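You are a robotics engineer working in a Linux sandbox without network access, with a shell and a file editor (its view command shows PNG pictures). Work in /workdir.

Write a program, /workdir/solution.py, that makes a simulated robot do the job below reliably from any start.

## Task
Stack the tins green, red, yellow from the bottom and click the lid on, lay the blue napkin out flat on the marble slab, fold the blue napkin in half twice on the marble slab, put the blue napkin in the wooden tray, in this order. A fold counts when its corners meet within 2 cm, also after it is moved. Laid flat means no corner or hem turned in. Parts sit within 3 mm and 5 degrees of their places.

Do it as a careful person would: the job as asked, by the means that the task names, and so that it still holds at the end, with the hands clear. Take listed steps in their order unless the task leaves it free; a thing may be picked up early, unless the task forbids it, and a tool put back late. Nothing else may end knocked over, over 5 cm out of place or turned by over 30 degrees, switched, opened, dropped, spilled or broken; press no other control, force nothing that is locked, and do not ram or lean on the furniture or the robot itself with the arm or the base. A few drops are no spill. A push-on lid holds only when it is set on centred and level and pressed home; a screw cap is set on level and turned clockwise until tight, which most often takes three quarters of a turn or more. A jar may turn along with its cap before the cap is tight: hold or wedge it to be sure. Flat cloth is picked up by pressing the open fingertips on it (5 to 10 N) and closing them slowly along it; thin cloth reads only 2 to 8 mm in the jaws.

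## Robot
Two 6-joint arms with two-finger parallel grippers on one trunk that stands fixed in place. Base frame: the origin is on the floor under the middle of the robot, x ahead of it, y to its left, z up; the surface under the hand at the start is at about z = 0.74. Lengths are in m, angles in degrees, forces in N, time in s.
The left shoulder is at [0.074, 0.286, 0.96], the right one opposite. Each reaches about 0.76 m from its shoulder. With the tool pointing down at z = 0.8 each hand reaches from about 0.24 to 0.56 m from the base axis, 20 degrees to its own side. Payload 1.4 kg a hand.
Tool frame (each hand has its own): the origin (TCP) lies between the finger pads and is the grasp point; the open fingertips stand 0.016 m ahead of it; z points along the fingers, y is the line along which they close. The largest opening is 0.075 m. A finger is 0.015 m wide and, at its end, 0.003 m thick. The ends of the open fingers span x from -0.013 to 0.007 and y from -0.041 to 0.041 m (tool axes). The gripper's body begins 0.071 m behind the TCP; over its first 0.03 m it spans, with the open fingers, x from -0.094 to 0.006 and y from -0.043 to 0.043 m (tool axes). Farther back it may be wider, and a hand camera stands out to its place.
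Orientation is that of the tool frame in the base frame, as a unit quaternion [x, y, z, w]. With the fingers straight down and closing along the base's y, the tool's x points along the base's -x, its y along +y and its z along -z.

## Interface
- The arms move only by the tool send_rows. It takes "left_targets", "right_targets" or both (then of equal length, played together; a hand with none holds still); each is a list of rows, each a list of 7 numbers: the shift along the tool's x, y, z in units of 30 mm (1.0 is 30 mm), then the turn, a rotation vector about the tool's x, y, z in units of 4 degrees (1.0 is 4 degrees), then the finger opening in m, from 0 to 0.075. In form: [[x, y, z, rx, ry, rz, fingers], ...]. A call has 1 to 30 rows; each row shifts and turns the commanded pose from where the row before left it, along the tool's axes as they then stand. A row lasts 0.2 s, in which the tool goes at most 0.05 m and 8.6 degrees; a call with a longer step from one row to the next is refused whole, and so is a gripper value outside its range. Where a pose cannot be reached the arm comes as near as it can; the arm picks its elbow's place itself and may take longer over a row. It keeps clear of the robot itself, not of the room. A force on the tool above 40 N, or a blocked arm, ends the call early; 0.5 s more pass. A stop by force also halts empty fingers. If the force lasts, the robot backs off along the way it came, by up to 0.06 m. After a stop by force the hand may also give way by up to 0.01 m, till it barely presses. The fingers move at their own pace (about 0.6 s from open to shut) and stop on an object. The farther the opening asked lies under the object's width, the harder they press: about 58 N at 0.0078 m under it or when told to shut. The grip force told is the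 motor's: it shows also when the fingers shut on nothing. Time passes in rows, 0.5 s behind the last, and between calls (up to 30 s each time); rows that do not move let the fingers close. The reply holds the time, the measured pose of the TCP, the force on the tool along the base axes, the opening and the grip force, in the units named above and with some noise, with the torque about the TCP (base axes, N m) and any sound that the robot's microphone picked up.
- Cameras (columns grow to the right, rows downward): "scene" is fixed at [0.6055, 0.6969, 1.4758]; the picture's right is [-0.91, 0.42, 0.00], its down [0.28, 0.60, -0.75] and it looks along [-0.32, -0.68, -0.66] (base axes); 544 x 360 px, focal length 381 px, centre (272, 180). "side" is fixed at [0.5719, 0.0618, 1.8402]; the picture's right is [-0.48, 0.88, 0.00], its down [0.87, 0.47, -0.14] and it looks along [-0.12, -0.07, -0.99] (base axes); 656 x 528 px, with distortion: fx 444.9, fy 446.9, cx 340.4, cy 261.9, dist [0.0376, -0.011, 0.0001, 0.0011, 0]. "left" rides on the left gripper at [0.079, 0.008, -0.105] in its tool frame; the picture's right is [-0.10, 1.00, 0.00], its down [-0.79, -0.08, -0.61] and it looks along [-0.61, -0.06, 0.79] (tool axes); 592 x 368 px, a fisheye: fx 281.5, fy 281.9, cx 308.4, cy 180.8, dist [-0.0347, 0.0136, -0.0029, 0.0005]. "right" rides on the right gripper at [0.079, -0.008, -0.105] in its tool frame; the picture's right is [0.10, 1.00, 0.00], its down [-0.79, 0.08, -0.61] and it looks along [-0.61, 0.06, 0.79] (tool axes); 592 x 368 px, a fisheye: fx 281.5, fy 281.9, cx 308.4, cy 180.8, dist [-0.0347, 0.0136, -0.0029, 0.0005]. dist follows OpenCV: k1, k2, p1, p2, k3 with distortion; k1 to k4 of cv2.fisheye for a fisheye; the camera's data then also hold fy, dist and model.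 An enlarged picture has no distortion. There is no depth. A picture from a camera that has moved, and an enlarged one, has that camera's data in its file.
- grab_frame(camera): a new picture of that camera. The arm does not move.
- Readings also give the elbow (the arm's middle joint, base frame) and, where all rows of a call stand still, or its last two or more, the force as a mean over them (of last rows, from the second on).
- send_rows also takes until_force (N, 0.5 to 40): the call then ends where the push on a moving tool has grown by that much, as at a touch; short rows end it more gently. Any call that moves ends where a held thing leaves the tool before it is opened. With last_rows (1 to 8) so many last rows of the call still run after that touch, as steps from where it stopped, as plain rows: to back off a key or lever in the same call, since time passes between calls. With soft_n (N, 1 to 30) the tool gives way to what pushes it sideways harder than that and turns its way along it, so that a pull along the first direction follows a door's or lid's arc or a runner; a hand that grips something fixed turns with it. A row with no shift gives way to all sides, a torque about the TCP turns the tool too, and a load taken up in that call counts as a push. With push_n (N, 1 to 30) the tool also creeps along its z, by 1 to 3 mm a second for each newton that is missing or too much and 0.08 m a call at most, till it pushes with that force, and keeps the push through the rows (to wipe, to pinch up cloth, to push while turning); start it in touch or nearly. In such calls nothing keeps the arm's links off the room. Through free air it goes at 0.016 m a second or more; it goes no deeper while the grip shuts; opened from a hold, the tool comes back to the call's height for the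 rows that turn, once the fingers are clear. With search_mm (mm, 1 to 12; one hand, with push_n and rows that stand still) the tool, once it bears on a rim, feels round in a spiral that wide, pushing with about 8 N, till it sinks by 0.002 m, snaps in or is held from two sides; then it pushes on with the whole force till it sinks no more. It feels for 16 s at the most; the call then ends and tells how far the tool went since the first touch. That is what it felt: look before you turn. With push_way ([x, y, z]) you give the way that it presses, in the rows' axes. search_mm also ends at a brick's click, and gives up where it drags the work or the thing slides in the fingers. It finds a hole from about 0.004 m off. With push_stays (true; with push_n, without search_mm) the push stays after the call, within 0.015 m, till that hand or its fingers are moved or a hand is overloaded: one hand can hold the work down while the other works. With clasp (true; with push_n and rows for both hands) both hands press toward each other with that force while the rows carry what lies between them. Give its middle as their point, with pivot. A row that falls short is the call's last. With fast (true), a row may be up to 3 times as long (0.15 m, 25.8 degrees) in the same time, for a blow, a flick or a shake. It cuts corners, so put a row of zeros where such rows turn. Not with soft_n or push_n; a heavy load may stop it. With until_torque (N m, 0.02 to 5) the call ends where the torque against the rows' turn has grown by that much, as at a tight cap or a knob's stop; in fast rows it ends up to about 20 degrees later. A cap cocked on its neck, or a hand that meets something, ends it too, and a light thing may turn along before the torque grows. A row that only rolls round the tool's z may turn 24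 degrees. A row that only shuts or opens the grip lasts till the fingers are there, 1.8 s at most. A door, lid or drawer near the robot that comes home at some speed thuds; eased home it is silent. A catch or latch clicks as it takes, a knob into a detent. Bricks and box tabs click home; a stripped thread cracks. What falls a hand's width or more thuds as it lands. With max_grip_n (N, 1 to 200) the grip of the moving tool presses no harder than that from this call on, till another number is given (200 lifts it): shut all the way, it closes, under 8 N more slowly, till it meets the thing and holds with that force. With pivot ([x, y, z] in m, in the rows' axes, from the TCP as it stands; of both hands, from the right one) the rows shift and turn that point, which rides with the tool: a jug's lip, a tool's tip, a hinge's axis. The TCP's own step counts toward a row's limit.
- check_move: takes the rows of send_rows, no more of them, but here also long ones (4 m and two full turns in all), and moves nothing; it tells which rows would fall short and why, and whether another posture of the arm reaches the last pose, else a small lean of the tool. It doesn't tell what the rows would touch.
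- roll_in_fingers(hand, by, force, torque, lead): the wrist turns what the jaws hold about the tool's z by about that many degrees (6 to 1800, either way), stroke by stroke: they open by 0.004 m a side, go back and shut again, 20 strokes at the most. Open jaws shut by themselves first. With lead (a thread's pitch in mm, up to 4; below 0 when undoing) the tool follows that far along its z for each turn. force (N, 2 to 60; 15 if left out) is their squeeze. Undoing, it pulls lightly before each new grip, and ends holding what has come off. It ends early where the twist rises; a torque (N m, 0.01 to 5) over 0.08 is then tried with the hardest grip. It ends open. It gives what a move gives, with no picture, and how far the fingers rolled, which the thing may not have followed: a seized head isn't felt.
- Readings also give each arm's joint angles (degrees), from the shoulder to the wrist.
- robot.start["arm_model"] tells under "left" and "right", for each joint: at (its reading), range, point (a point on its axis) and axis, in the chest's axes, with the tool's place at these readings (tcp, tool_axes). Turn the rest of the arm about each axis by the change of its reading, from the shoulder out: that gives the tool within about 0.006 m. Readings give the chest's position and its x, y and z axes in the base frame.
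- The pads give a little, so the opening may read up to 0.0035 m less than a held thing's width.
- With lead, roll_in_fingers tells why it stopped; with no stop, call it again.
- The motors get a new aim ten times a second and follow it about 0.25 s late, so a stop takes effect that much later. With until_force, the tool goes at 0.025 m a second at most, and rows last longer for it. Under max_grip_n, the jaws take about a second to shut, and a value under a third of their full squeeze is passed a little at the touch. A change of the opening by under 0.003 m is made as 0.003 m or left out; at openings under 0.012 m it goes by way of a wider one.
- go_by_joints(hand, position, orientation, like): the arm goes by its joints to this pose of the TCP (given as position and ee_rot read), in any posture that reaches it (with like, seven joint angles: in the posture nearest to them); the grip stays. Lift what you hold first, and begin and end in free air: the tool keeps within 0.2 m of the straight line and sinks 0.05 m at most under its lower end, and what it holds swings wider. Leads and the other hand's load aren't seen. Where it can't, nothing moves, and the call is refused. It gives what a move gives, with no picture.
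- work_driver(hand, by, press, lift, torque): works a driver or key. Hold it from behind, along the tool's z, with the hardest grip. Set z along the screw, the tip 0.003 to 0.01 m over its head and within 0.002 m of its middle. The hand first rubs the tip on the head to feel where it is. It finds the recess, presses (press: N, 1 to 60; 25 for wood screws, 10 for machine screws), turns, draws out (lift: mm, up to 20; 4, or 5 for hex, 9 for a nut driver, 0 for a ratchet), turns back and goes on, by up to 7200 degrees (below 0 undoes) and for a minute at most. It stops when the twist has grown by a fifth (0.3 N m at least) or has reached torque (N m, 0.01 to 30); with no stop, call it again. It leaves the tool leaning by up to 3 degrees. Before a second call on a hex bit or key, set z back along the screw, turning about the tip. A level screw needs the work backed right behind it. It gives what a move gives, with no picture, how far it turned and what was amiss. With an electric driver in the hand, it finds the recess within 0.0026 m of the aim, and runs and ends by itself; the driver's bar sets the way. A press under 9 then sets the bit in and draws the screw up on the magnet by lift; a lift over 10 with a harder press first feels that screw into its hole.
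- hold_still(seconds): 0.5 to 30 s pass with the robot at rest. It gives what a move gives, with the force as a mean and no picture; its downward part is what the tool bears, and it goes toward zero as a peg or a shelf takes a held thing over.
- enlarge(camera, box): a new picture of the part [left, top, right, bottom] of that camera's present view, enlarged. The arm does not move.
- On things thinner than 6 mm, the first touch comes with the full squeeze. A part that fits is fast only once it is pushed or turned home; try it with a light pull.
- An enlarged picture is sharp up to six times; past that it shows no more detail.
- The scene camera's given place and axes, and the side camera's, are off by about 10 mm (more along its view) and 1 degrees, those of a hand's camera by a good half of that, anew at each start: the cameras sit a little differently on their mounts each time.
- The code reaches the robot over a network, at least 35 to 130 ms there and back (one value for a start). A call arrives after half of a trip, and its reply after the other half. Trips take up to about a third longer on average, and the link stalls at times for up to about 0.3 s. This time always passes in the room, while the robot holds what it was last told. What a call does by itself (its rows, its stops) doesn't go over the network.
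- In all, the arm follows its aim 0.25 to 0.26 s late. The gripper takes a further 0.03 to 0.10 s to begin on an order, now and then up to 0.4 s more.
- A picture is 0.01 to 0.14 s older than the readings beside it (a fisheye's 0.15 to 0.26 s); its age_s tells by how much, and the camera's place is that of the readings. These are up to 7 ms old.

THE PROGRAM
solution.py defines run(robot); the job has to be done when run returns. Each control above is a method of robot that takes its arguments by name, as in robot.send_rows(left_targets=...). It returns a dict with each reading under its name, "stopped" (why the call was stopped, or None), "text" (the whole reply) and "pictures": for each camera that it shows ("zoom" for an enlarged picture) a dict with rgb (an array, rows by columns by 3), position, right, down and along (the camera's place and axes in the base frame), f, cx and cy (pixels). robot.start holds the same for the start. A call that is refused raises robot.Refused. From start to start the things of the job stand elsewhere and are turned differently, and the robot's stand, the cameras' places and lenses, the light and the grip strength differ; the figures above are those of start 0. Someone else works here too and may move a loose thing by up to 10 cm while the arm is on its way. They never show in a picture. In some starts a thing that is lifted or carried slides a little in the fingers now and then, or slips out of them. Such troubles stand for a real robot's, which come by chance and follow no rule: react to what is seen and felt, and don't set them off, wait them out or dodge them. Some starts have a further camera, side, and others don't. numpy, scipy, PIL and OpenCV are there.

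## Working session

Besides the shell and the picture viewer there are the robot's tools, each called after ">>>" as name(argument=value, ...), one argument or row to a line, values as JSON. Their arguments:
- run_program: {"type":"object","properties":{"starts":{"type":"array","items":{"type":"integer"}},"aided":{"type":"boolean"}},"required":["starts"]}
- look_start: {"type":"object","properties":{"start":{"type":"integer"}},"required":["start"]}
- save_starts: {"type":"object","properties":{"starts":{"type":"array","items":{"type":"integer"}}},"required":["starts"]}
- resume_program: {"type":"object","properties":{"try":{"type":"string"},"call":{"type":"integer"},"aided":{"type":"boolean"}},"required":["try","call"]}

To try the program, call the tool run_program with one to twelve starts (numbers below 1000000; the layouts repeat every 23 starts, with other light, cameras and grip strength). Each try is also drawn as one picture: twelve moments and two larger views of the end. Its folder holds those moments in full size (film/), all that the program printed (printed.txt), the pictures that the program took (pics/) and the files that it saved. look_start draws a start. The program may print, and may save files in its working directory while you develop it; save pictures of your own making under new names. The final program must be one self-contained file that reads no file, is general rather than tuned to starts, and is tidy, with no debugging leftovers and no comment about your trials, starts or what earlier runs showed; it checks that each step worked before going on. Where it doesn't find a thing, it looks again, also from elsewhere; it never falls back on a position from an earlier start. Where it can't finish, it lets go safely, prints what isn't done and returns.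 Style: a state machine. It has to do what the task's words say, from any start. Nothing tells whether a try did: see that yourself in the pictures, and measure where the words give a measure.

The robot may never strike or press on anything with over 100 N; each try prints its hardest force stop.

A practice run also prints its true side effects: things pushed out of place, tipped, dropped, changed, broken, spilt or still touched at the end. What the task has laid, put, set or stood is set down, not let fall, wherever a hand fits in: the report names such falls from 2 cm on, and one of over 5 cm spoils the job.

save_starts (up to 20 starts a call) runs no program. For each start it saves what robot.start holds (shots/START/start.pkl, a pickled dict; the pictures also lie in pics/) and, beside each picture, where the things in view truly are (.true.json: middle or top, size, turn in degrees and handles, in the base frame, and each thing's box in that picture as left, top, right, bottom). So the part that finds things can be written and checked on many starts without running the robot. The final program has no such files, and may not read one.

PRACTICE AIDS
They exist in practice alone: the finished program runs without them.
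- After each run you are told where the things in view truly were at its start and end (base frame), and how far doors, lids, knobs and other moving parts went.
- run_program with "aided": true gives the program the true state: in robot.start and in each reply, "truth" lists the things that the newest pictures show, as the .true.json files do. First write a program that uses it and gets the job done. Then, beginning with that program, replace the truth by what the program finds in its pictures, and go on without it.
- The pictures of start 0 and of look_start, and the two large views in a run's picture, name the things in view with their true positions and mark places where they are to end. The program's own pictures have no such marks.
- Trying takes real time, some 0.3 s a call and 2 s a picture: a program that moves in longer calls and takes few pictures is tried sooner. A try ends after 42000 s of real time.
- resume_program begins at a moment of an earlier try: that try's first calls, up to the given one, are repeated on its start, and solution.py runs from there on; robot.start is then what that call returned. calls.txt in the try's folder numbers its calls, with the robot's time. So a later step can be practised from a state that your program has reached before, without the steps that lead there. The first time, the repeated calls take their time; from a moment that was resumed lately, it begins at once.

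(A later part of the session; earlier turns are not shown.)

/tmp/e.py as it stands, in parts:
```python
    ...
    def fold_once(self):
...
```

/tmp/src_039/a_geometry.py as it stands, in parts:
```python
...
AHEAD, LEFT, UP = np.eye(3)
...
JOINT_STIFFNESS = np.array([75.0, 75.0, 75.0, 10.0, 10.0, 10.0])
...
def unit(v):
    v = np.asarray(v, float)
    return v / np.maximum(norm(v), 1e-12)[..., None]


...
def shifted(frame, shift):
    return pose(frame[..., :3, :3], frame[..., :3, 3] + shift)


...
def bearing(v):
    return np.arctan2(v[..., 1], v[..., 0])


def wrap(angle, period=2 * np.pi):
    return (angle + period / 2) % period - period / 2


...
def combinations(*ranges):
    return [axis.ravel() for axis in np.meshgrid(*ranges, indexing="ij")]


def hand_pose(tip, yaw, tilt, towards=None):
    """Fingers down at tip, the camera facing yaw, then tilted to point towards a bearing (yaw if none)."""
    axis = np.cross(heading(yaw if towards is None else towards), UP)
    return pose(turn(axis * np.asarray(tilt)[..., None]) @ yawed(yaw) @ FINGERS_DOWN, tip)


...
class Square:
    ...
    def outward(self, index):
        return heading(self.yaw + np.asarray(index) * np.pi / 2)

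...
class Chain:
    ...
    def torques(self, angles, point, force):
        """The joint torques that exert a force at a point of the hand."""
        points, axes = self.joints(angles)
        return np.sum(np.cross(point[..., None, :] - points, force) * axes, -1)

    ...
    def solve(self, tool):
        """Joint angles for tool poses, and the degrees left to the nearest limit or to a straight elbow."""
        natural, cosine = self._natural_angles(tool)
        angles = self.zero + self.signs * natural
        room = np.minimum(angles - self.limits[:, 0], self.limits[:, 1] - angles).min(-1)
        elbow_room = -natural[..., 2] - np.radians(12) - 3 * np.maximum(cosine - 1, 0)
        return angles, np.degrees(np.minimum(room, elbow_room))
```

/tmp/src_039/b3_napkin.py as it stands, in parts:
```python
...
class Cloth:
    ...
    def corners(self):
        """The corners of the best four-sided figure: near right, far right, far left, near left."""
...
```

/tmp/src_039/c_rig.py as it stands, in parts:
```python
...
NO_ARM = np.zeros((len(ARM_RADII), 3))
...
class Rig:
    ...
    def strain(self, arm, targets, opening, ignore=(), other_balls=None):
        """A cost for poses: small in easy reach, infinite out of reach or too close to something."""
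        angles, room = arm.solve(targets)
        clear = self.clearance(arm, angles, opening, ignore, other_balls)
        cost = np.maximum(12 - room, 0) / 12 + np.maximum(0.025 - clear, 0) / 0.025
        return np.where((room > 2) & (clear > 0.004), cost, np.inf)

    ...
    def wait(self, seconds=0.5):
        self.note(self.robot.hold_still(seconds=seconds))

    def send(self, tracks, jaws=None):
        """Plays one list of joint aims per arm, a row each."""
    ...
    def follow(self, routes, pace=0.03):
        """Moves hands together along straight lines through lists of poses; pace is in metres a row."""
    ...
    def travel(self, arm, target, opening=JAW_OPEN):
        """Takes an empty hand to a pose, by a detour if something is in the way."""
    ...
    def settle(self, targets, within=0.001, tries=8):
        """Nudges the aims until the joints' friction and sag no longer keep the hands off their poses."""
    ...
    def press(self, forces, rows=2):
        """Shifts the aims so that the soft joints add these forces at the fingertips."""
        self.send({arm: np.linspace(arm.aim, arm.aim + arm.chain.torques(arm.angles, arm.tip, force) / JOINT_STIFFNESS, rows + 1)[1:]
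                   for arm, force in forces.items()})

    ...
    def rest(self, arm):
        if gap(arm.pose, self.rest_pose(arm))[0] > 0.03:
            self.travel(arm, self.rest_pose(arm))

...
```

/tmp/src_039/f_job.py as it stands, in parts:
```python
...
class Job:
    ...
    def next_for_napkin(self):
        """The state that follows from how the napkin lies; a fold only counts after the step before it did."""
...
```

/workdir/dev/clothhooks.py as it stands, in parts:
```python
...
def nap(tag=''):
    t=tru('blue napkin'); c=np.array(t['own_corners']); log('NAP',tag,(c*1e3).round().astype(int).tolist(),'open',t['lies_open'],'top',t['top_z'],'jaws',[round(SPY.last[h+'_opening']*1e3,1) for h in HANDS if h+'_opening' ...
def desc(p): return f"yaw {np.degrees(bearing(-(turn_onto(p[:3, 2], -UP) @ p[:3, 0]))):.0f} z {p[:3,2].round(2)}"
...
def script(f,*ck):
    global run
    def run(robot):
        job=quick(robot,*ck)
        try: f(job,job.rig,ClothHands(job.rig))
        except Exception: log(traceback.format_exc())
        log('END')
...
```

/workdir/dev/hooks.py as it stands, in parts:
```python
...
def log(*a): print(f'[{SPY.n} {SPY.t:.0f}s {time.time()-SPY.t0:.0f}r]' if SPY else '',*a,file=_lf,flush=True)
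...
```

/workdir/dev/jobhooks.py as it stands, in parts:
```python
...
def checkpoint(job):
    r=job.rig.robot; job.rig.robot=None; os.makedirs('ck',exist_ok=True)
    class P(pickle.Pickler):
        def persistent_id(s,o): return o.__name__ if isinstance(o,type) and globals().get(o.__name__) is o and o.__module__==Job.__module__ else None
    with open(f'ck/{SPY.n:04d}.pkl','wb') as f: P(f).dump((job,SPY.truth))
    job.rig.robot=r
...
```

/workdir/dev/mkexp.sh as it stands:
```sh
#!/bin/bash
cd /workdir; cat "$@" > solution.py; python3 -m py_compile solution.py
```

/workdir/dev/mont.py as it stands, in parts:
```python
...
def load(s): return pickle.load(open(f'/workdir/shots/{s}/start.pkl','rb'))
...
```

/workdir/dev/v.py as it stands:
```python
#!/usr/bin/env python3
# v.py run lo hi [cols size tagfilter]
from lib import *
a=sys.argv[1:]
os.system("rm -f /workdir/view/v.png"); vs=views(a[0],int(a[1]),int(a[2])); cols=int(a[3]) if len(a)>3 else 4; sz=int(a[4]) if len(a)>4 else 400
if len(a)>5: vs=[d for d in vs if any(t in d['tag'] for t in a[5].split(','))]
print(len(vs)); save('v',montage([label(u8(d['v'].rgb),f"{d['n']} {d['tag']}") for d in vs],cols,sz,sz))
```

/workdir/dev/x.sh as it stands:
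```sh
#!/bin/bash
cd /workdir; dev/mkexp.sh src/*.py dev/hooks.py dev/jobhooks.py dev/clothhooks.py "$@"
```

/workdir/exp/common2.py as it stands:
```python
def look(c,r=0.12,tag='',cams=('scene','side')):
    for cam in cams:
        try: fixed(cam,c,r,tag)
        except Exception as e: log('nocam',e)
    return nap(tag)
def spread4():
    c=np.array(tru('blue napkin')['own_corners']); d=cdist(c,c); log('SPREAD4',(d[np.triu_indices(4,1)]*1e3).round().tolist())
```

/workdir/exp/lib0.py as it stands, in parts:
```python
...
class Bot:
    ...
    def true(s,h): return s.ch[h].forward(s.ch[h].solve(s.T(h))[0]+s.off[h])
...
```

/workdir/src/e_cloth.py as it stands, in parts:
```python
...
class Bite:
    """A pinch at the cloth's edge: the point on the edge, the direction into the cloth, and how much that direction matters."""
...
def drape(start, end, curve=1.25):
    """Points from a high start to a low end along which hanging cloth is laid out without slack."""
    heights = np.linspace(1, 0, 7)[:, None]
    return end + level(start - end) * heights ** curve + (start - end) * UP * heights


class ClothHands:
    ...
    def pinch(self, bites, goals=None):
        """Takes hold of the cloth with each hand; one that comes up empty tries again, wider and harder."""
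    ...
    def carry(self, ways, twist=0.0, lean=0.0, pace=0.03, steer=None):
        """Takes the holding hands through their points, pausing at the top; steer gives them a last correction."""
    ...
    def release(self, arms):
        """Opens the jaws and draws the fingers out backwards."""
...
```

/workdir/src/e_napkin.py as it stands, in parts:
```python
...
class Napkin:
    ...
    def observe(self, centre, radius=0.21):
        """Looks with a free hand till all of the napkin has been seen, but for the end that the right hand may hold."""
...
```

>>> resume_program(
  try="040_start7",
  call=350,
  aided=true,
)

```text
start 7: the program ran to its end; ended at 552 s after 32 calls; force stops 0; side effects: none; picture: runs/043_start7/film.png
truly, at the start (base frame, m): green tiffin tin middle [0.336, 0.523, 0.763], turned 39.0 degrees; red tiffin tin middle [0.386, 0.044, 0.763], turned -122.0 degrees; yellow tiffin tin middle [0.346, 0.654, 0.763], turned -77.0 degrees; tiffin lid middle [0.442, -0.085, 0.754], turned 172.0 degrees; blue napkin middle [0.638, 0.003, 0.763], its own corners [[0.634, 0.024, 0.741], [0.712, -0.054, 0.741], [0.673, 0.046, 0.741], [0.528, 0.056, 0.742]], 17% lying open; marble slab top [0.46, 0.29, 0.75], turned -90.0 degrees; lunch tray top [0.53, 0.602, 0.745], turned -90.0 degrees; wooden tray middle [0.53, 0.602, 0.751], turned -90.0 degrees
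truly, at the end (base frame, m): green tiffin tin middle [0.336, 0.522, 0.763], turned 40.0 degrees; red tiffin tin middle [0.335, 0.523, 0.803], turned -49.0 degrees; yellow tiffin tin middle [0.335, 0.523, 0.843], turned -78.0 degrees; tiffin lid middle [0.335, 0.523, 0.874], turned -117.0 degrees; blue napkin middle [0.378, 0.288, 0.753], its own corners [[0.462, 0.136, 0.751], [0.459, 0.14, 0.752], [0.446, 0.449, 0.751], [0.439, 0.427, 0.752]], 50% lying open; marble slab top [0.46, 0.29, 0.75], turned -90.0 degrees; lunch tray top [0.53, 0.602, 0.745], turned -90.0 degrees
```

```bash
cd /workdir; cut -c1-200 runs/043_start7/log.txt | tail -20; cd dev; python3 v.py 043_start7 326 520 3 520
```

```text
11:29:09
[354 497s 2r] NAP flat [[611, 129, 751], [301, 128, 751], [294, 439, 751], [609, 434, 751]] open 0.96 top 0.761 jaws []
[366 523s 67r]   drawn 0.044000000000000004 9 [('left', 0.0017, [-1.0, -2.0, 4.0]), ('right', 0.0017, [-0.0, 1.0, 4.0])]
[366 523s 67r] NAP pinched [[590, 125, 751], [320, 127, 751], [309, 439, 751], [594, 432, 751]] open 0.87 top 0.769 jaws [1.7, 1.7]
[370 531s 102r] NAP hang [[631, 161, 763], [624, 193, 767], [599, 441, 768], [597, 429, 774]] open 0.11 top 0.929 jaws []
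[370 531s 102r] [0.6082 0.3959 0.9151] [0.607  0.1814 0.9196]
[372 537s 135r] NAP down [[537, 134, 751], [533, 140, 752], [525, 447, 751], [518, 425, 752]] open 0.48 top 0.789 jaws [1.7, 1.7]
[372 537s 135r] SPREAD4 [7.0, 313.0, 292.0, 307.0, 285.0, 23.0]
[372 537s 135r] [0.3907 0.3957 0.7729] [0.3908 0.1805 0.7734]
[374 540s 148r] NAP dragged [[462, 136, 751], [460, 141, 752], [446, 450, 752], [439, 428, 753]] open 0.48 top 0.794 jaws [1.7, 1.7]
[374 540s 148r] SPREAD4 [5.0, 314.0, 293.0, 309.0, 288.0, 23.0]
[374 540s 148r] [0.3105 0.3946 0.7673] [0.3137 0.1821 0.7712]
[380 552s 166r]   seen f 1 share 0.53 hem [0.323] open 0.5
[380 552s 166r]   SHAPE fold_once -> fold_twice sides [160, 316, 157, 318] cg [5, 9, 2, 2] eg 4 true [5, 309, 23, 292] [313, 288] 0.5
[380 552s 166r] NAP  [[462, 136, 751], [459, 140, 752], [446, 449, 751], [439, 427, 752]] open 0.5 top 0.763 jaws []
[382 552s 167r] NAP released [[462, 136, 751], [459, 140, 752], [446, 449, 751], [439, 427, 752]] open 0.5 top 0.763 jaws []
[382 552s 167r] SPREAD4 [5.0, 313.0, 292.0, 309.0, 288.0, 23.0]
[382 552s 167r] END
7
```

View /workdir/view/v.png

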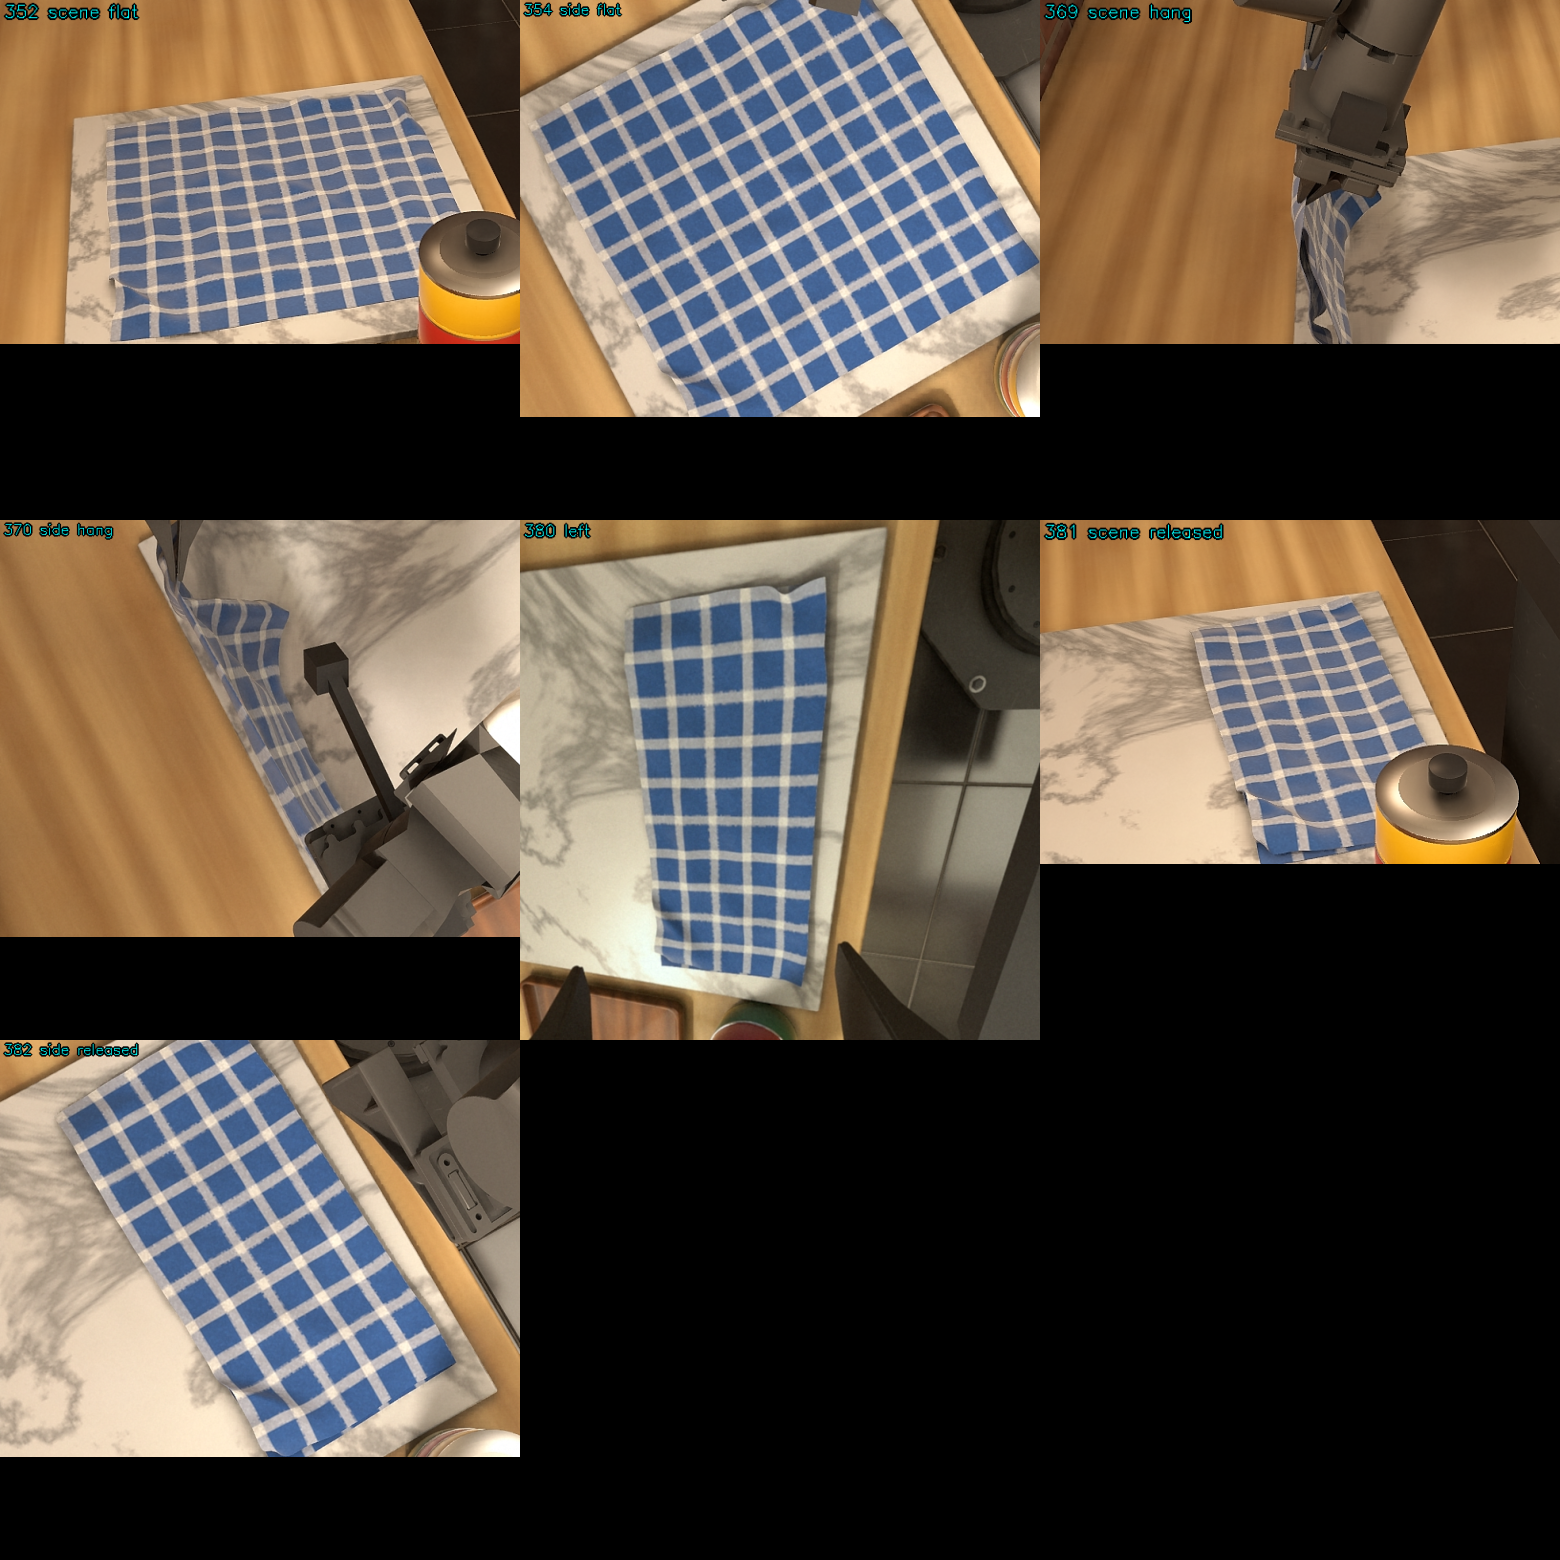

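```bash
cd /workdir && sed -n 120,242p src/a_geometry.py
```

```text
def bearing(v):
    return np.arctan2(v[..., 1], v[..., 0])


def wrap(angle, period=2 * np.pi):
    return (angle + period / 2) % period - period / 2


def yawed(angle):
    return turn(np.asarray(angle)[..., None] * UP)


def ring(centre, radius, count=12):
    return centre + radius * heading(np.arange(count) * 2 * np.pi / count)


def disc(centre, radius):
    return np.concatenate([ring(centre, radius), ring(centre, 0.6 * radius, 8), ring(centre, 0.25 * radius, 4)])


def combinations(*ranges):
    return [axis.ravel() for axis in np.meshgrid(*ranges, indexing="ij")]


def hand_pose(tip, yaw, tilt, towards=None):
    """Fingers down at tip, the camera facing yaw, then tilted to point towards a bearing (yaw if none)."""
    axis = np.cross(heading(yaw if towards is None else towards), UP)
    return pose(turn(axis * np.asarray(tilt)[..., None]) @ yawed(yaw) @ FINGERS_DOWN, tip)


@dataclass
class Square:
    """A level square, given by the middle of its top."""
    centre: np.ndarray
    yaw: float
    side: float

    def outward(self, index):
        return heading(self.yaw + np.asarray(index) * np.pi / 2)

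    def outline(self, per_side=1):
        sides, shares = combinations(np.arange(4), np.linspace(-1, 1, per_side, endpoint=False))
        return self.centre + self.side / 2 * (self.outward(sides) + shares[:, None] * self.outward(sides + 1))

    def beyond(self, points):
        """How far points lie outside of the square, seen from above."""
        return np.abs((points - self.centre) @ self.outward([0, 1]).T).max(-1) - self.side / 2


# ---------------------------------------------------------------- arm kinematics

class Chain:
    """One arm up to the point between its fingertips: a turret, three parallel hinges, a yaw and a roll."""

    def __init__(self, model, chest):
        used = [i for i, axis in enumerate(model["axis"]) if norm(axis) > 0.5]
        self.home = np.radians(model["at"])[used]
        self.limits = np.radians(model["range"])[used]
        self.points = apply(chest, model["point"])[used]
        self.axes = unit(np.array(model["axis"])[used] @ chest[:3, :3].T)
        tool_axes = turn(rotvec_of(np.array(model["tool_axes"]).T))
        self.tool = chest @ pose(tool_axes, model["tcp"] + TIP_AHEAD * tool_axes[:, 2])
        self.foot = self.points[0]
        along = np.linalg.lstsq(np.c_[self.axes[4], -self.axes[5]], self.points[5] - self.points[4], rcond=None)[0]
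        self.points[4] = self.points[5] = self.points[5] + along[1] * self.axes[5]
        self.wrist_in_tool = apply(inverse(self.tool), self.points[5])
        outward = unit(np.cross(self.axes[1], UP))
        outward *= np.sign(outward @ (self.points[3] - self.foot))
        flat = np.c_[(self.points - self.foot) @ outward, self.points[:, 2]]
        self.shoulder = flat[1]
        self.lengths = norm(np.diff(flat[1:5], axis=0))
        hinge, last_link = np.cross(outward, UP), unit(self.points[4] - self.points[3])
        natural = [UP, hinge, hinge, hinge, np.cross(last_link, hinge), self.tool[:3, 2]]
        self.signs = np.sign(np.sum(self.axes * natural, axis=1))
        self.zero = self.home - self.signs * self._natural_angles(self.tool)[0]

    def links(self, angles):
        """The motion of each link from its home place."""
        turns = turn(self.axes * (angles - self.home)[..., None])
        steps = pose(turns, self.points - (turns @ self.points[..., None])[..., 0])
        return np.stack(list(itertools.accumulate(np.moveaxis(steps, -3, 0), np.matmul)), axis=-3)

    def forward(self, angles):
        return self.links(angles)[..., 5, :, :] @ self.tool

    def joints(self, angles):
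        """A point on each joint's axis, and the axes."""
        links = self.links(angles)
        turns = links[..., :3, :3]
        return (turns @ self.points[..., None])[..., 0] + links[..., :3, 3], (turns @ self.axes[..., None])[..., 0]

    def torques(self, angles, point, force):
        """The joint torques that exert a force at a point of the hand."""
        points, axes = self.joints(angles)
        return np.sum(np.cross(point[..., None, :] - points, force) * axes, -1)

    def _natural_angles(self, tool):
        x_axis, z_axis = tool[..., :3, 0], tool[..., :3, 2]
        wrist = tool[..., :3, :3] @ self.wrist_in_tool + tool[..., :3, 3]
        swing = bearing(wrist - self.foot)
        outward = heading(swing)
        hinge = np.cross(outward, UP)
        pitch = np.arctan2(z_axis[..., 2], np.sum(z_axis * outward, -1))
        yaw = np.arcsin(np.clip(np.sum(z_axis * hinge, -1), -1, 1))
        yaw_axis = unit(np.cross(z_axis, hinge))
        roll = np.arctan2(np.sum(np.cross(yaw_axis, x_axis) * z_axis, -1), np.sum(yaw_axis * x_axis, -1))
        upper, fore, last = self.lengths
        reach = norm((wrist - self.foot)[..., :2]) - last * np.cos(pitch) - self.shoulder[0]
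        rise = wrist[..., 2] - last * np.sin(pitch) - self.shoulder[1]
        cosine = (reach ** 2 + rise ** 2 - upper ** 2 - fore ** 2) / (2 * upper * fore)
        bend = -np.arccos(np.clip(cosine, -1, 1))
        lift = np.arctan2(rise, reach) - np.arctan2(fore * np.sin(bend), upper + fore * np.cos(bend))
        return np.stack([swing, lift, bend, wrap(pitch - lift - bend), yaw, roll], -1), cosine

    def solve(self, tool):
        """Joint angles for tool poses, and the degrees left to the nearest limit or to a straight elbow."""
        natural, cosine = self._natural_angles(tool)
        angles = self.zero + self.signs * natural
        room = np.minimum(angles - self.limits[:, 0], self.limits[:, 1] - angles).min(-1)
        elbow_room = -natural[..., 2] - np.radians(12) - 3 * np.maximum(cosine - 1, 0)
        return angles, np.degrees(np.minimum(room, elbow_room))
```

```bash
cd /workdir && cat >> exp/common2.py <<'EOF'
def rub(rig,strokes,force,opening=0.0,yaw=None,after=None):
    """strokes: arm -> points"""
    P={}
    for arm,pts in strokes.items():
        pts=np.array(pts)
        rolls,tilts=np.radians(combinations(np.arange(-105,106,15),np.arange(-40,41,10)))
        yaws=arm.outward(pts[0])+rolls
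        poses=hand_pose(pts[:,None]+0.006*UP+0*rolls[:,None],yaws,tilts)
        costs=sum(rig.strain(arm,shifted(poses[[0,-1]],l*UP),max(opening,0.01),other_balls=NO_ARM if len(strokes)>1 else None).sum(0) for l in (0,0.035))+tilts**2+(0.3*rolls**2 if yaw is None else 3*wrap(yaws-yaw,np.pi)**2)
        P[arm]=poses[:,costs.argmin()]; log('rub',arm.name,costs.min(),desc(P[arm][0]))
    for arm,p in P.items(): rig.travel(arm,shifted(p[0],0.035*UP),opening)
    rig.follow({a:[p[0]] for a,p in P.items()},0.015); rig.settle({a:p[0] for a,p in P.items()},0.0015,2)
    rig.press({a:-force*UP for a in P},3)
    T={}
    for arm,p in P.items():
        an=arm.solve(p)[0]; tr=an+arm.chain.torques(an,p[:,:3,3],-force*UP)/JOINT_STIFFNESS; T[arm]=tr[1:]-tr[0]+arm.aim
    t0={a:a.tip for a in P}; nap('pressed')
    rig.send(T); log('moved',{a.name:((a.tip-t0[a])*1e3).round().tolist() for a in P})
    if after: after()
    rig.follow({a:[shifted(a.pose,0.002*UP),shifted(a.pose,0.035*UP)] for a in P},0.015)
def fold2(job,rig,hands):
    n=job.napkin
    nr,fr,fl,nl=corners=n.cloth.corners(); c=corners.mean(0)
    along=unit(nl+fl-nr-fr); arm=rig.left; rig.rest(rig.right)
    b=Bite(c+0.02*AHEAD-0.026*along,along,30.0,0.062)
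    hands.pinch({arm:b})
    end=rig.slab.centre+0.1*LEFT; onward=LEFT
    top = end - 0.19 * onward + 0.14 * UP
    way = np.array([top, *drape(top - 0.025 * UP, end + 0.018 * UP, 1.6)])
    hands.carry({arm:[arm.tip+0.14*UP,*way]},np.pi/2-bearing(along),0.9,0.015)
    hands.release([arm])
    n.observe(end-0.04*onward,0.15); job.folds=1; job.next_for_napkin(); checkpoint(job)
    look(end-0.04*onward,0.12,'released'); spread4()
EOF
cat > exp/g3.py <<'EOF'
def f(job,rig,hands):
    n=job.napkin
    nr,fr,fl,nl=corners=n.cloth.corners(); c=corners.mean(0)
    along=unit(fl-fr); inw=np.cross(UP,along)
    rig.rest(rig.left); rig.rest(rig.right)
    s=np.linspace(0,0.025,8)[:,None]
    rub(rig,{rig.left:fl+0.018*inw+(s-0.033)*along,rig.right:fr+0.018*inw-(s-0.025)*along},6,after=lambda:(look(fl,0.12,'taut',('scene',)),spread4()))
    n.observe(c,0.2); look(fl,0.12,'after',('scene',)); spread4()
    fold2(job,rig,hands)
script(f,'043_start7',380,382)
EOF
dev/x.sh exp/common2.py exp/g3.py
```

```text
(no output)
```

>>> resume_program(
  try="043_start7",
  call=382,
  aided=true,
)

```text
start 7: the program ran to its end; ended at 630 s after 41 calls; force stops 0; side effects: none; picture: runs/044_start7/film.png
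truly, at the start (base frame, m): green tiffin tin middle [0.336, 0.523, 0.763], turned 39.0 degrees; red tiffin tin middle [0.386, 0.044, 0.763], turned -122.0 degrees; yellow tiffin tin middle [0.346, 0.654, 0.763], turned -77.0 degrees; tiffin lid middle [0.442, -0.085, 0.754], turned 172.0 degrees; blue napkin middle [0.638, 0.003, 0.763], its own corners [[0.634, 0.024, 0.741], [0.712, -0.054, 0.741], [0.673, 0.046, 0.741], [0.528, 0.056, 0.742]], 17% lying open; marble slab top [0.46, 0.29, 0.75], turned -90.0 degrees; lunch tray top [0.53, 0.602, 0.745], turned -90.0 degrees; wooden tray middle [0.53, 0.602, 0.751], turned -90.0 degrees
truly, at the end (base frame, m): green tiffin tin middle [0.336, 0.522, 0.763], turned 40.0 degrees; red tiffin tin middle [0.335, 0.523, 0.803], turned -49.0 degrees; yellow tiffin tin middle [0.335, 0.523, 0.843], turned -78.0 degrees; tiffin lid middle [0.335, 0.523, 0.874], turned -117.0 degrees; blue napkin middle [0.454, 0.341, 0.755], its own corners [[0.554, 0.287, 0.751], [0.554, 0.294, 0.751], [0.528, 0.315, 0.751], [0.517, 0.298, 0.754]], 26% lying open; marble slab top [0.46, 0.29, 0.75], turned -90.0 degrees; lunch tray top [0.53, 0.602, 0.745], turned -90.0 degrees
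```

```bash
cd /workdir; cut -c1-200 runs/044_start7/log.txt | tail -20; cd dev; python3 v.py 044_start7 326 520 3 480
```

```text
11:35:33
[383 554s 2r] rub left 0.0 yaw 17 z [ 0.  0. -1.]
[383 554s 2r] rub right 0.2741556778080377 yaw 50 z [ 0.32  0.38 -0.87]
[390 567s 21r] NAP pressed [[462, 134, 751], [460, 140, 751], [446, 449, 751], [437, 427, 751]] open 0.5 top 0.763 jaws [0.0, 0.0]
[391 569s 29r] moved {'left': [-2.0, 10.0, -0.0], 'right': [-0.0, -9.0, 1.0]}
[393 569s 31r] NAP taut [[460, 128, 752], [458, 134, 751], [445, 455, 751], [436, 434, 751]] open 0.5 top 0.763 jaws []
[393 569s 31r] SPREAD4 [6.0, 327.0, 307.0, 321.0, 301.0, 23.0]
[401 584s 51r]   seen f 2 share 0.53 hem [0.324] open 0.5
[402 584s 51r] NAP after [[459, 129, 751], [458, 136, 751], [445, 453, 751], [436, 432, 751]] open 0.5 top 0.763 jaws []
[402 584s 51r] SPREAD4 [7.0, 324.0, 304.0, 317.0, 297.0, 23.0]
[410 609s 200r]   drawn 0.072 9 [('left', 0.0026, [-2.0, -1.0, 5.0])]
[420 629s 286r]   seen fold2 2 share 0.27 hem [0.113] open 0.26
[420 629s 286r]   SHAPE fold_once -> fetch sides [180, 157, 157, 159] cg [26, 7, 2, 3] eg 22 true [7, 33, 20, 39] [38, 37] 0.26
[423 629s 288r] NAP released [[554, 287, 751], [554, 294, 751], [528, 315, 751], [517, 298, 754]] open 0.26 top 0.769 jaws []
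[423 629s 288r] SPREAD4 [7.0, 38.0, 39.0, 33.0, 37.0, 20.0]
[423 629s 288r] END
8
```

View /workdir/view/v.png

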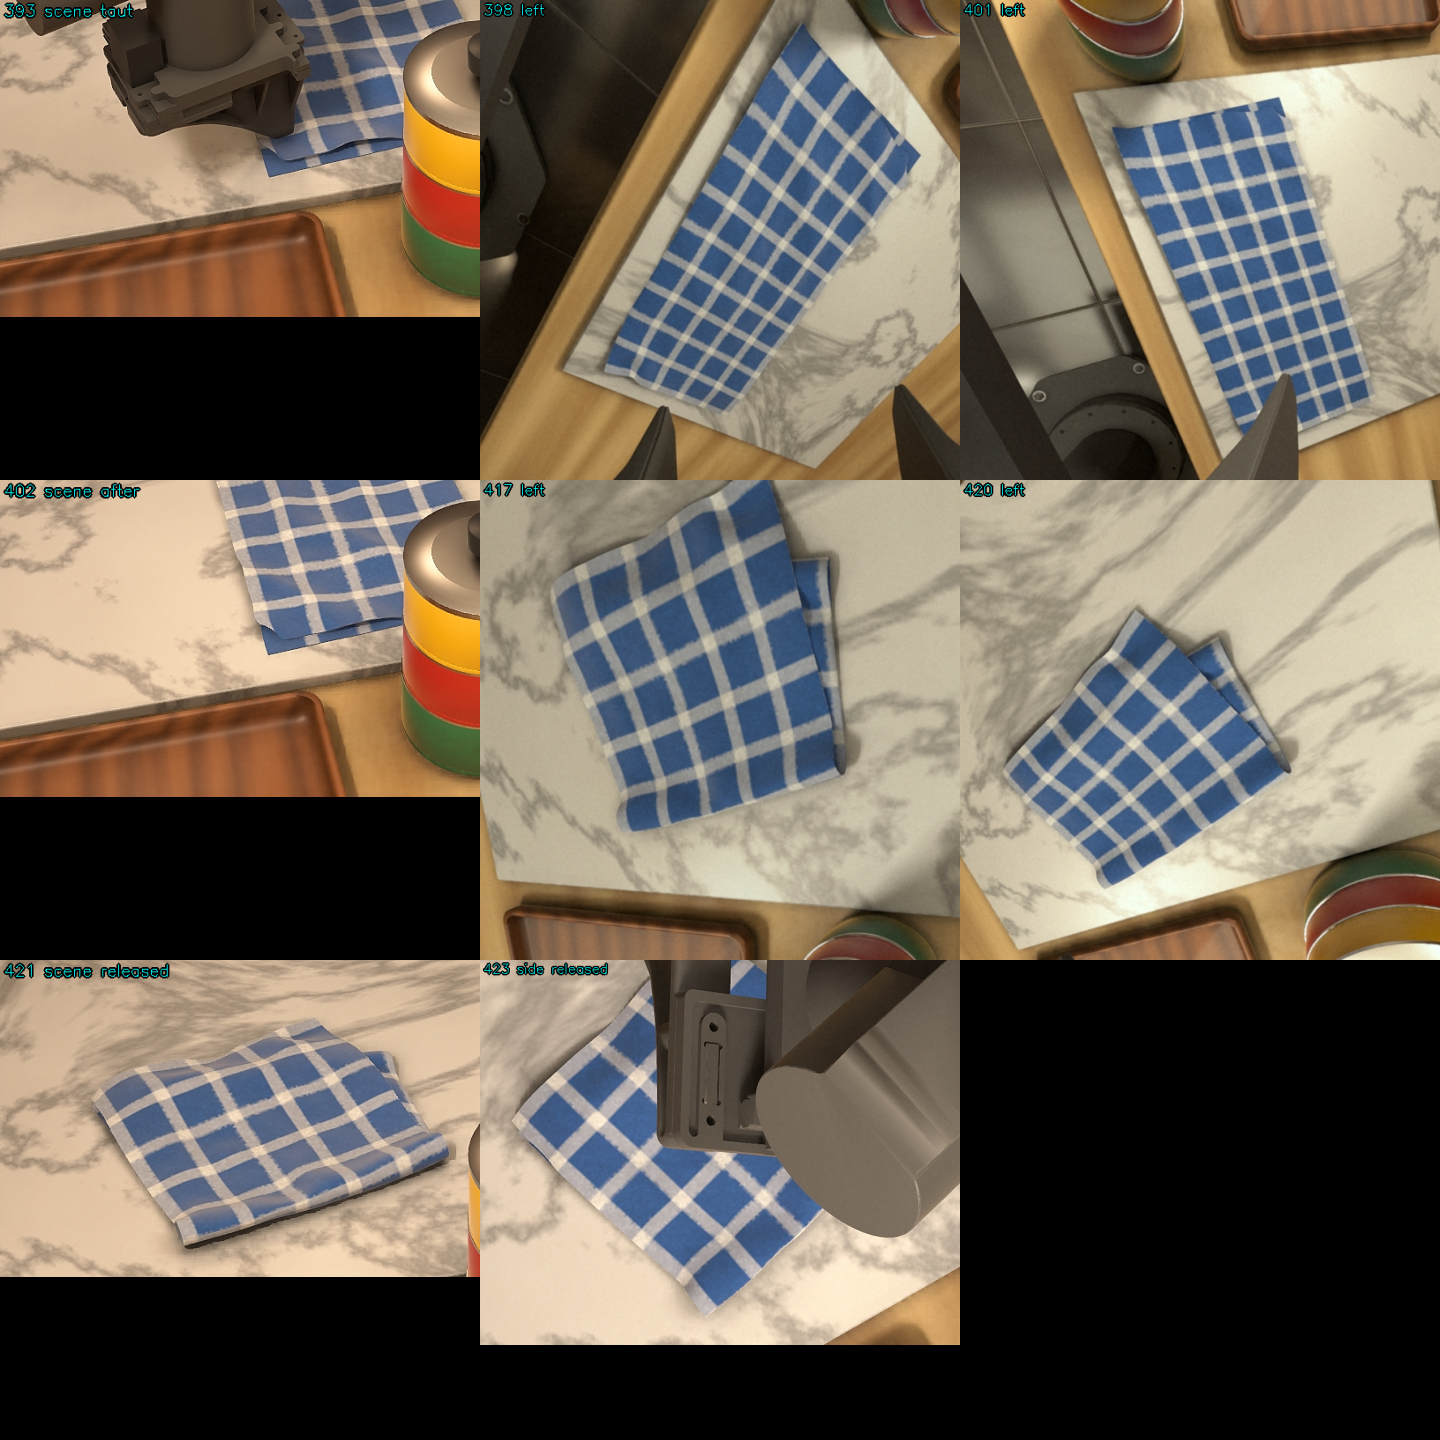

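```bash
cd /workdir && grep -h -A25 '"blue napkin"' shots/7/pics/*scene*.true.json | tr -d ' \n' | cut -c1-500; cat > exp/g3.py <<'EOF'
def f(job,rig,hands):
    n=job.napkin
    nr,fr,fl,nl=corners=n.cloth.corners(); c=corners.mean(0)
    along=unit(fl-fr); inw=np.cross(UP,along)
    spot=fl-0.06*along
    rig.rest(rig.left); rig.rest(rig.right)
    look(spot,0.06,'before',('scene',))
    s=np.linspace(0,0.03,8)[:,None]
    rub(rig,{rig.left:fl+0.018*inw+(s-0.025)*along,rig.right:fr+0.018*inw-(s-0.025)*along},8,after=lambda:(rig.wait(2),look(spot,0.06,'taut',('scene',)),spread4()))
    rig.rest(rig.left); rig.rest(rig.right); look(spot,0.06,'after',('scene',)); spread4()
    for k in (0.007,0.02,0.035):
        for j in (-0.006,0.006):
            rub(rig,{rig.left:[spot+k*inw+j*along]*2},9)
    rig.rest(rig.left); look(spot,0.06,'pressed',('scene',)); spread4()
    rig.wait(20); look(spot,0.06,'waited',('scene',)); spread4()
    n.observe(c,0.23); n.fold_once(); job.folds=0; job.next_for_napkin(); checkpoint(job); look(spot-0.1*AHEAD,0.1,'folded',('scene',)); spread4()
script(f,'040_start7',350,350)
EOF
dev/x.sh exp/common2.py exp/g3.py
```

```text
{"time_s":0.0,"things":[{"name":"greentiffintin","centre":[0.336,0.523,0.763],"size":[0.088,0.088,0.046],"yaw":39.0,"tilt":0,"foot_top_z":[0.74,0.786],"box":[279,226,318,267]},{"name":"redtiffintin","centre":[0.386,0.044,0.763],"size":[0.088,0.088,0.046],"yaw":-122.0,"tilt":0,"foot_top_z":[0.74,0.786],"box":[230,132,257,157]},{"name":"yellowtiffintin","centre":[0.346,0.654,0.763],"size":[0.088,0.088,0.046],"yaw":-77.0,"tilt":0,"foot_top_z":[0.74,0.786],"box":[289,270,335,320]},{"name":"tiffinlid
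```

>>> resume_program(
  try="040_start7",
  call=350,
  aided=true,
)

```text
start 7: the program ran to its end; ended at 509 s after 5 calls; force stops 0; side effects: none; picture: runs/045_start7/film.png
truly, at the start (base frame, m): green tiffin tin middle [0.336, 0.523, 0.763], turned 39.0 degrees; red tiffin tin middle [0.386, 0.044, 0.763], turned -122.0 degrees; yellow tiffin tin middle [0.346, 0.654, 0.763], turned -77.0 degrees; tiffin lid middle [0.442, -0.085, 0.754], turned 172.0 degrees; blue napkin middle [0.638, 0.003, 0.763], its own corners [[0.634, 0.024, 0.741], [0.712, -0.054, 0.741], [0.673, 0.046, 0.741], [0.528, 0.056, 0.742]], 17% lying open; marble slab top [0.46, 0.29, 0.75], turned -90.0 degrees; lunch tray top [0.53, 0.602, 0.745], turned -90.0 degrees; wooden tray middle [0.53, 0.602, 0.751], turned -90.0 degrees
truly, at the end (base frame, m): green tiffin tin middle [0.336, 0.522, 0.763], turned 40.0 degrees; red tiffin tin middle [0.335, 0.523, 0.803], turned -49.0 degrees; yellow tiffin tin middle [0.335, 0.523, 0.843], turned -78.0 degrees; tiffin lid middle [0.335, 0.523, 0.874], turned -117.0 degrees; blue napkin middle [0.453, 0.285, 0.751], its own corners [[0.611, 0.129, 0.751], [0.301, 0.128, 0.751], [0.294, 0.439, 0.751], [0.609, 0.434, 0.751]], 96% lying open; marble slab top [0.46, 0.29, 0.75], turned -90.0 degrees; lunch tray top [0.53, 0.602, 0.745], turned -90.0 degrees; wooden tray middle [0.53, 0.602, 0.751], turned -90.0 degrees
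```

```bash
cd /workdir; grep -v "rub\|moved\|NAP pressed" runs/045_start7/log.txt | cut -c1-200 | tail -20; cd dev; python3 v.py 045_start7 326 520 3 480 scene
```

```text
11:41:16
[353 501s 4r] NAP before [[611, 129, 751], [301, 128, 751], [294, 439, 751], [609, 434, 751]] open 0.96 top 0.761 jaws []
[355 509s 9r] Traceback (most recent call last):
  File "solution.py", line 2025, in run
    try: f(job,job.rig,ClothHands(job.rig))
         ~^^^^^^^^^^^^^^^^^^^^^^^^^^^^^^^^^
  File "solution.py", line 2123, in f
    ~~~^^^^^^^^^^^^^^^^^^^^^^^^^^^^^^^^^^^^^^^^^^^^^^^^^^^^^^^^^^^^^^^^^^^^^^^^^^^^^^^^^^^^^^^^^^^^^^^^^^^^^^^^^^^^^^^^^^^^^^^^^^^^^^^^^^^^^^^^^^^^^^^^^^^^^^^^^^^^^
    rig.follow({a:[p[0]] for a,p in P.items()},0.015); rig.settle({a:p[0] for a,p in P.items()},0.0015,2)
    ~~~~~~~~~~^^^^^^^^^^^^^^^^^^^^^^^^^^^^^^^^^^^^^^^
  File "solution.py", line 2056, in _fo
    _follow(rig,routes,pace)
    ~~~~~~~^^^^^^^^^^^^^^^^^
  File "solution.py", line 866, in follow
    raise Setback(f"the {arm.name} arm cannot follow its way")
<run_path>.Setback: the right arm cannot follow its way

[355 509s 9r] END
1
```

View /workdir/view/v.png

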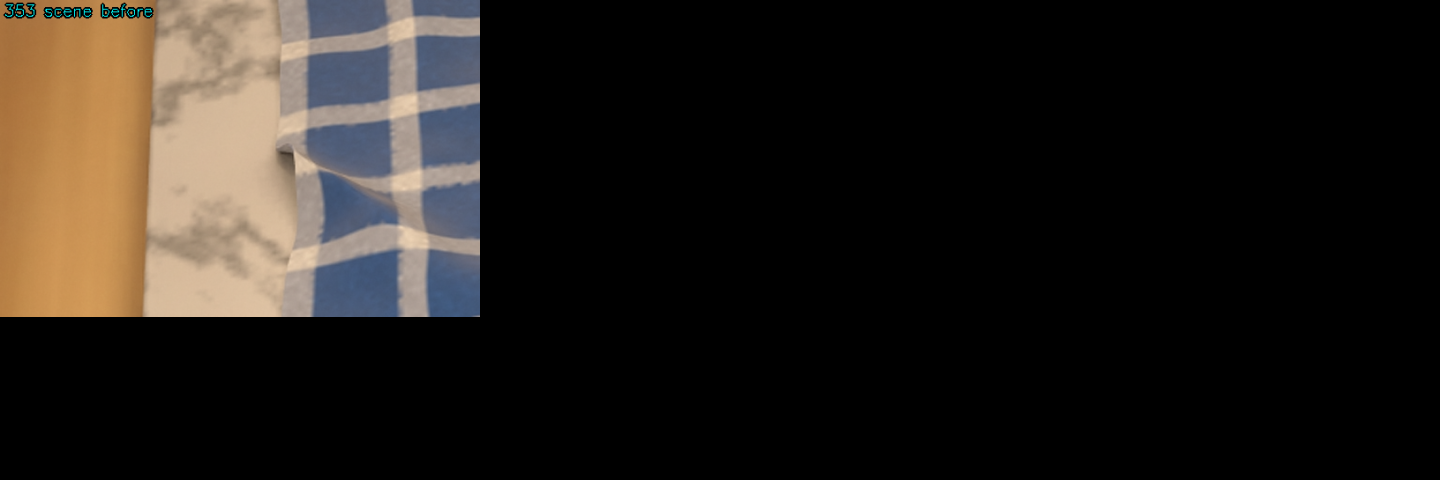

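```bash
cd /workdir && python3 - <<'EOF'
import json,glob
d=json.load(open(glob.glob('shots/7/pics/*scene*.true.json')[0]))
print([t for t in d['things'] if 'napkin' in t['name']])
EOF
sed -i '/rig.right:fr/d; /look(spot,0.06,.after/d' exp/g3.py
dev/x.sh exp/common2.py exp/g3.py
```

```text
[{'name': 'blue napkin', 'centre': [0.638, 0.003, 0.763], 'corners': [[0.553, 0.008, 0.767], [0.712, -0.054, 0.741], [0.73, 0.023, 0.746], [0.545, 0.073, 0.751]], 'top_z': 0.806, 'own_corners': [[0.634, 0.024, 0.741], [0.712, -0.054, 0.741], [0.673, 0.046, 0.741], [0.528, 0.056, 0.742]], 'lies_open': 0.17, 'box': [138, 134, 200, 161]}]
```

>>> resume_program(
  try="040_start7",
  call=350,
  aided=true,
)

```text
start 7: the program ran to its end; ended at 638 s after 74 calls; force stops 0; side effects: none; picture: runs/046_start7/film.png
truly, at the start (base frame, m): green tiffin tin middle [0.336, 0.523, 0.763], turned 39.0 degrees; red tiffin tin middle [0.386, 0.044, 0.763], turned -122.0 degrees; yellow tiffin tin middle [0.346, 0.654, 0.763], turned -77.0 degrees; tiffin lid middle [0.442, -0.085, 0.754], turned 172.0 degrees; blue napkin middle [0.638, 0.003, 0.763], its own corners [[0.634, 0.024, 0.741], [0.712, -0.054, 0.741], [0.673, 0.046, 0.741], [0.528, 0.056, 0.742]], 17% lying open; marble slab top [0.46, 0.29, 0.75], turned -90.0 degrees; lunch tray top [0.53, 0.602, 0.745], turned -90.0 degrees; wooden tray middle [0.53, 0.602, 0.751], turned -90.0 degrees
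truly, at the end (base frame, m): green tiffin tin middle [0.336, 0.522, 0.763], turned 40.0 degrees; red tiffin tin middle [0.335, 0.523, 0.803], turned -49.0 degrees; yellow tiffin tin middle [0.335, 0.523, 0.843], turned -78.0 degrees; tiffin lid middle [0.335, 0.523, 0.874], turned -117.0 degrees; blue napkin middle [0.427, 0.286, 0.753], its own corners [[0.509, 0.131, 0.751], [0.507, 0.147, 0.751], [0.496, 0.445, 0.751], [0.499, 0.441, 0.751]], 50% lying open; marble slab top [0.46, 0.29, 0.75], turned -90.0 degrees; lunch tray top [0.53, 0.602, 0.745], turned -90.0 degrees
```

```bash
cd /workdir; grep -v "rub\|moved" runs/046_start7/log.txt | cut -c1-200 | tail -24; cd dev; python3 v.py 046_start7 326 520 4 400 scene
```

```text
11:42:00
[353 501s 4r] NAP before [[611, 129, 751], [301, 128, 751], [294, 439, 751], [609, 434, 751]] open 0.96 top 0.761 jaws []
[358 509s 21r] NAP pressed [[611, 129, 751], [301, 128, 751], [294, 439, 751], [608, 439, 751]] open 0.97 top 0.761 jaws [0.0, 75.1]
[364 516s 45r] NAP pressed [[611, 129, 751], [301, 128, 751], [294, 439, 751], [608, 440, 751]] open 0.97 top 0.761 jaws [0.0, 75.1]
[370 523s 64r] NAP pressed [[611, 129, 751], [301, 128, 751], [294, 439, 751], [608, 440, 751]] open 0.97 top 0.761 jaws [0.0, 75.1]
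[376 530s 85r] NAP pressed [[611, 129, 751], [301, 128, 751], [294, 439, 751], [608, 440, 751]] open 0.97 top 0.761 jaws [0.0, 75.1]
[383 538s 110r] NAP pressed [[611, 129, 751], [301, 128, 751], [294, 439, 751], [608, 439, 751]] open 0.97 top 0.761 jaws [0.0, 75.1]
[390 546s 131r] NAP pressed [[611, 129, 751], [301, 128, 751], [294, 439, 751], [607, 440, 751]] open 0.97 top 0.761 jaws [0.0, 75.1]
[394 551s 143r] NAP pressed [[611, 129, 751], [301, 128, 751], [294, 439, 751], [607, 440, 751]] open 0.97 top 0.761 jaws []
[394 551s 143r] SPREAD4 [310.0, 443.0, 311.0, 311.0, 437.0, 313.0]
[396 572s 155r] NAP waited [[611, 129, 751], [301, 128, 751], [294, 439, 751], [607, 440, 751]] open 0.97 top 0.761 jaws []
[396 572s 155r] SPREAD4 [310.0, 443.0, 311.0, 311.0, 437.0, 313.0]
[402 586s 167r]   seen f 2 share 1.02 hem [0.317] open 0.97
[412 607s 221r]   REPLY send_rows stopped in row 10 (left hand): the held thing left the tool; the commanded pose is now the measured one ['stopped in row 10 (left hand): the held thing left the tool;
[414 609s 230r]   drawn 0.044000000000000004 9 [('left', 0.0017, [2.0, -0.0, 4.0]), ('right', 0.0017, [-2.0, 1.0, 4.0])]
[423 637s 330r]   seen halve 1 share 0.52 hem [0.324] open 0.5
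[423 637s 330r]   SHAPE fold_once -> fold_twice sides [159, 314, 156, 319] cg [6, 8, 4, 2] eg 3 true [16, 298, 5, 310] [314, 294] 0.5
[423 637s 330r] NAP  [[509, 131, 751], [507, 147, 751], [496, 445, 751], [499, 441, 751]] open 0.5 top 0.763 jaws []
[424 637s 330r] NAP folded [[509, 131, 751], [507, 147, 751], [496, 445, 751], [499, 441, 751]] open 0.5 top 0.763 jaws []
[424 637s 330r] SPREAD4 [16.0, 314.0, 310.0, 298.0, 294.0, 5.0]
[424 637s 330r] END
4
```

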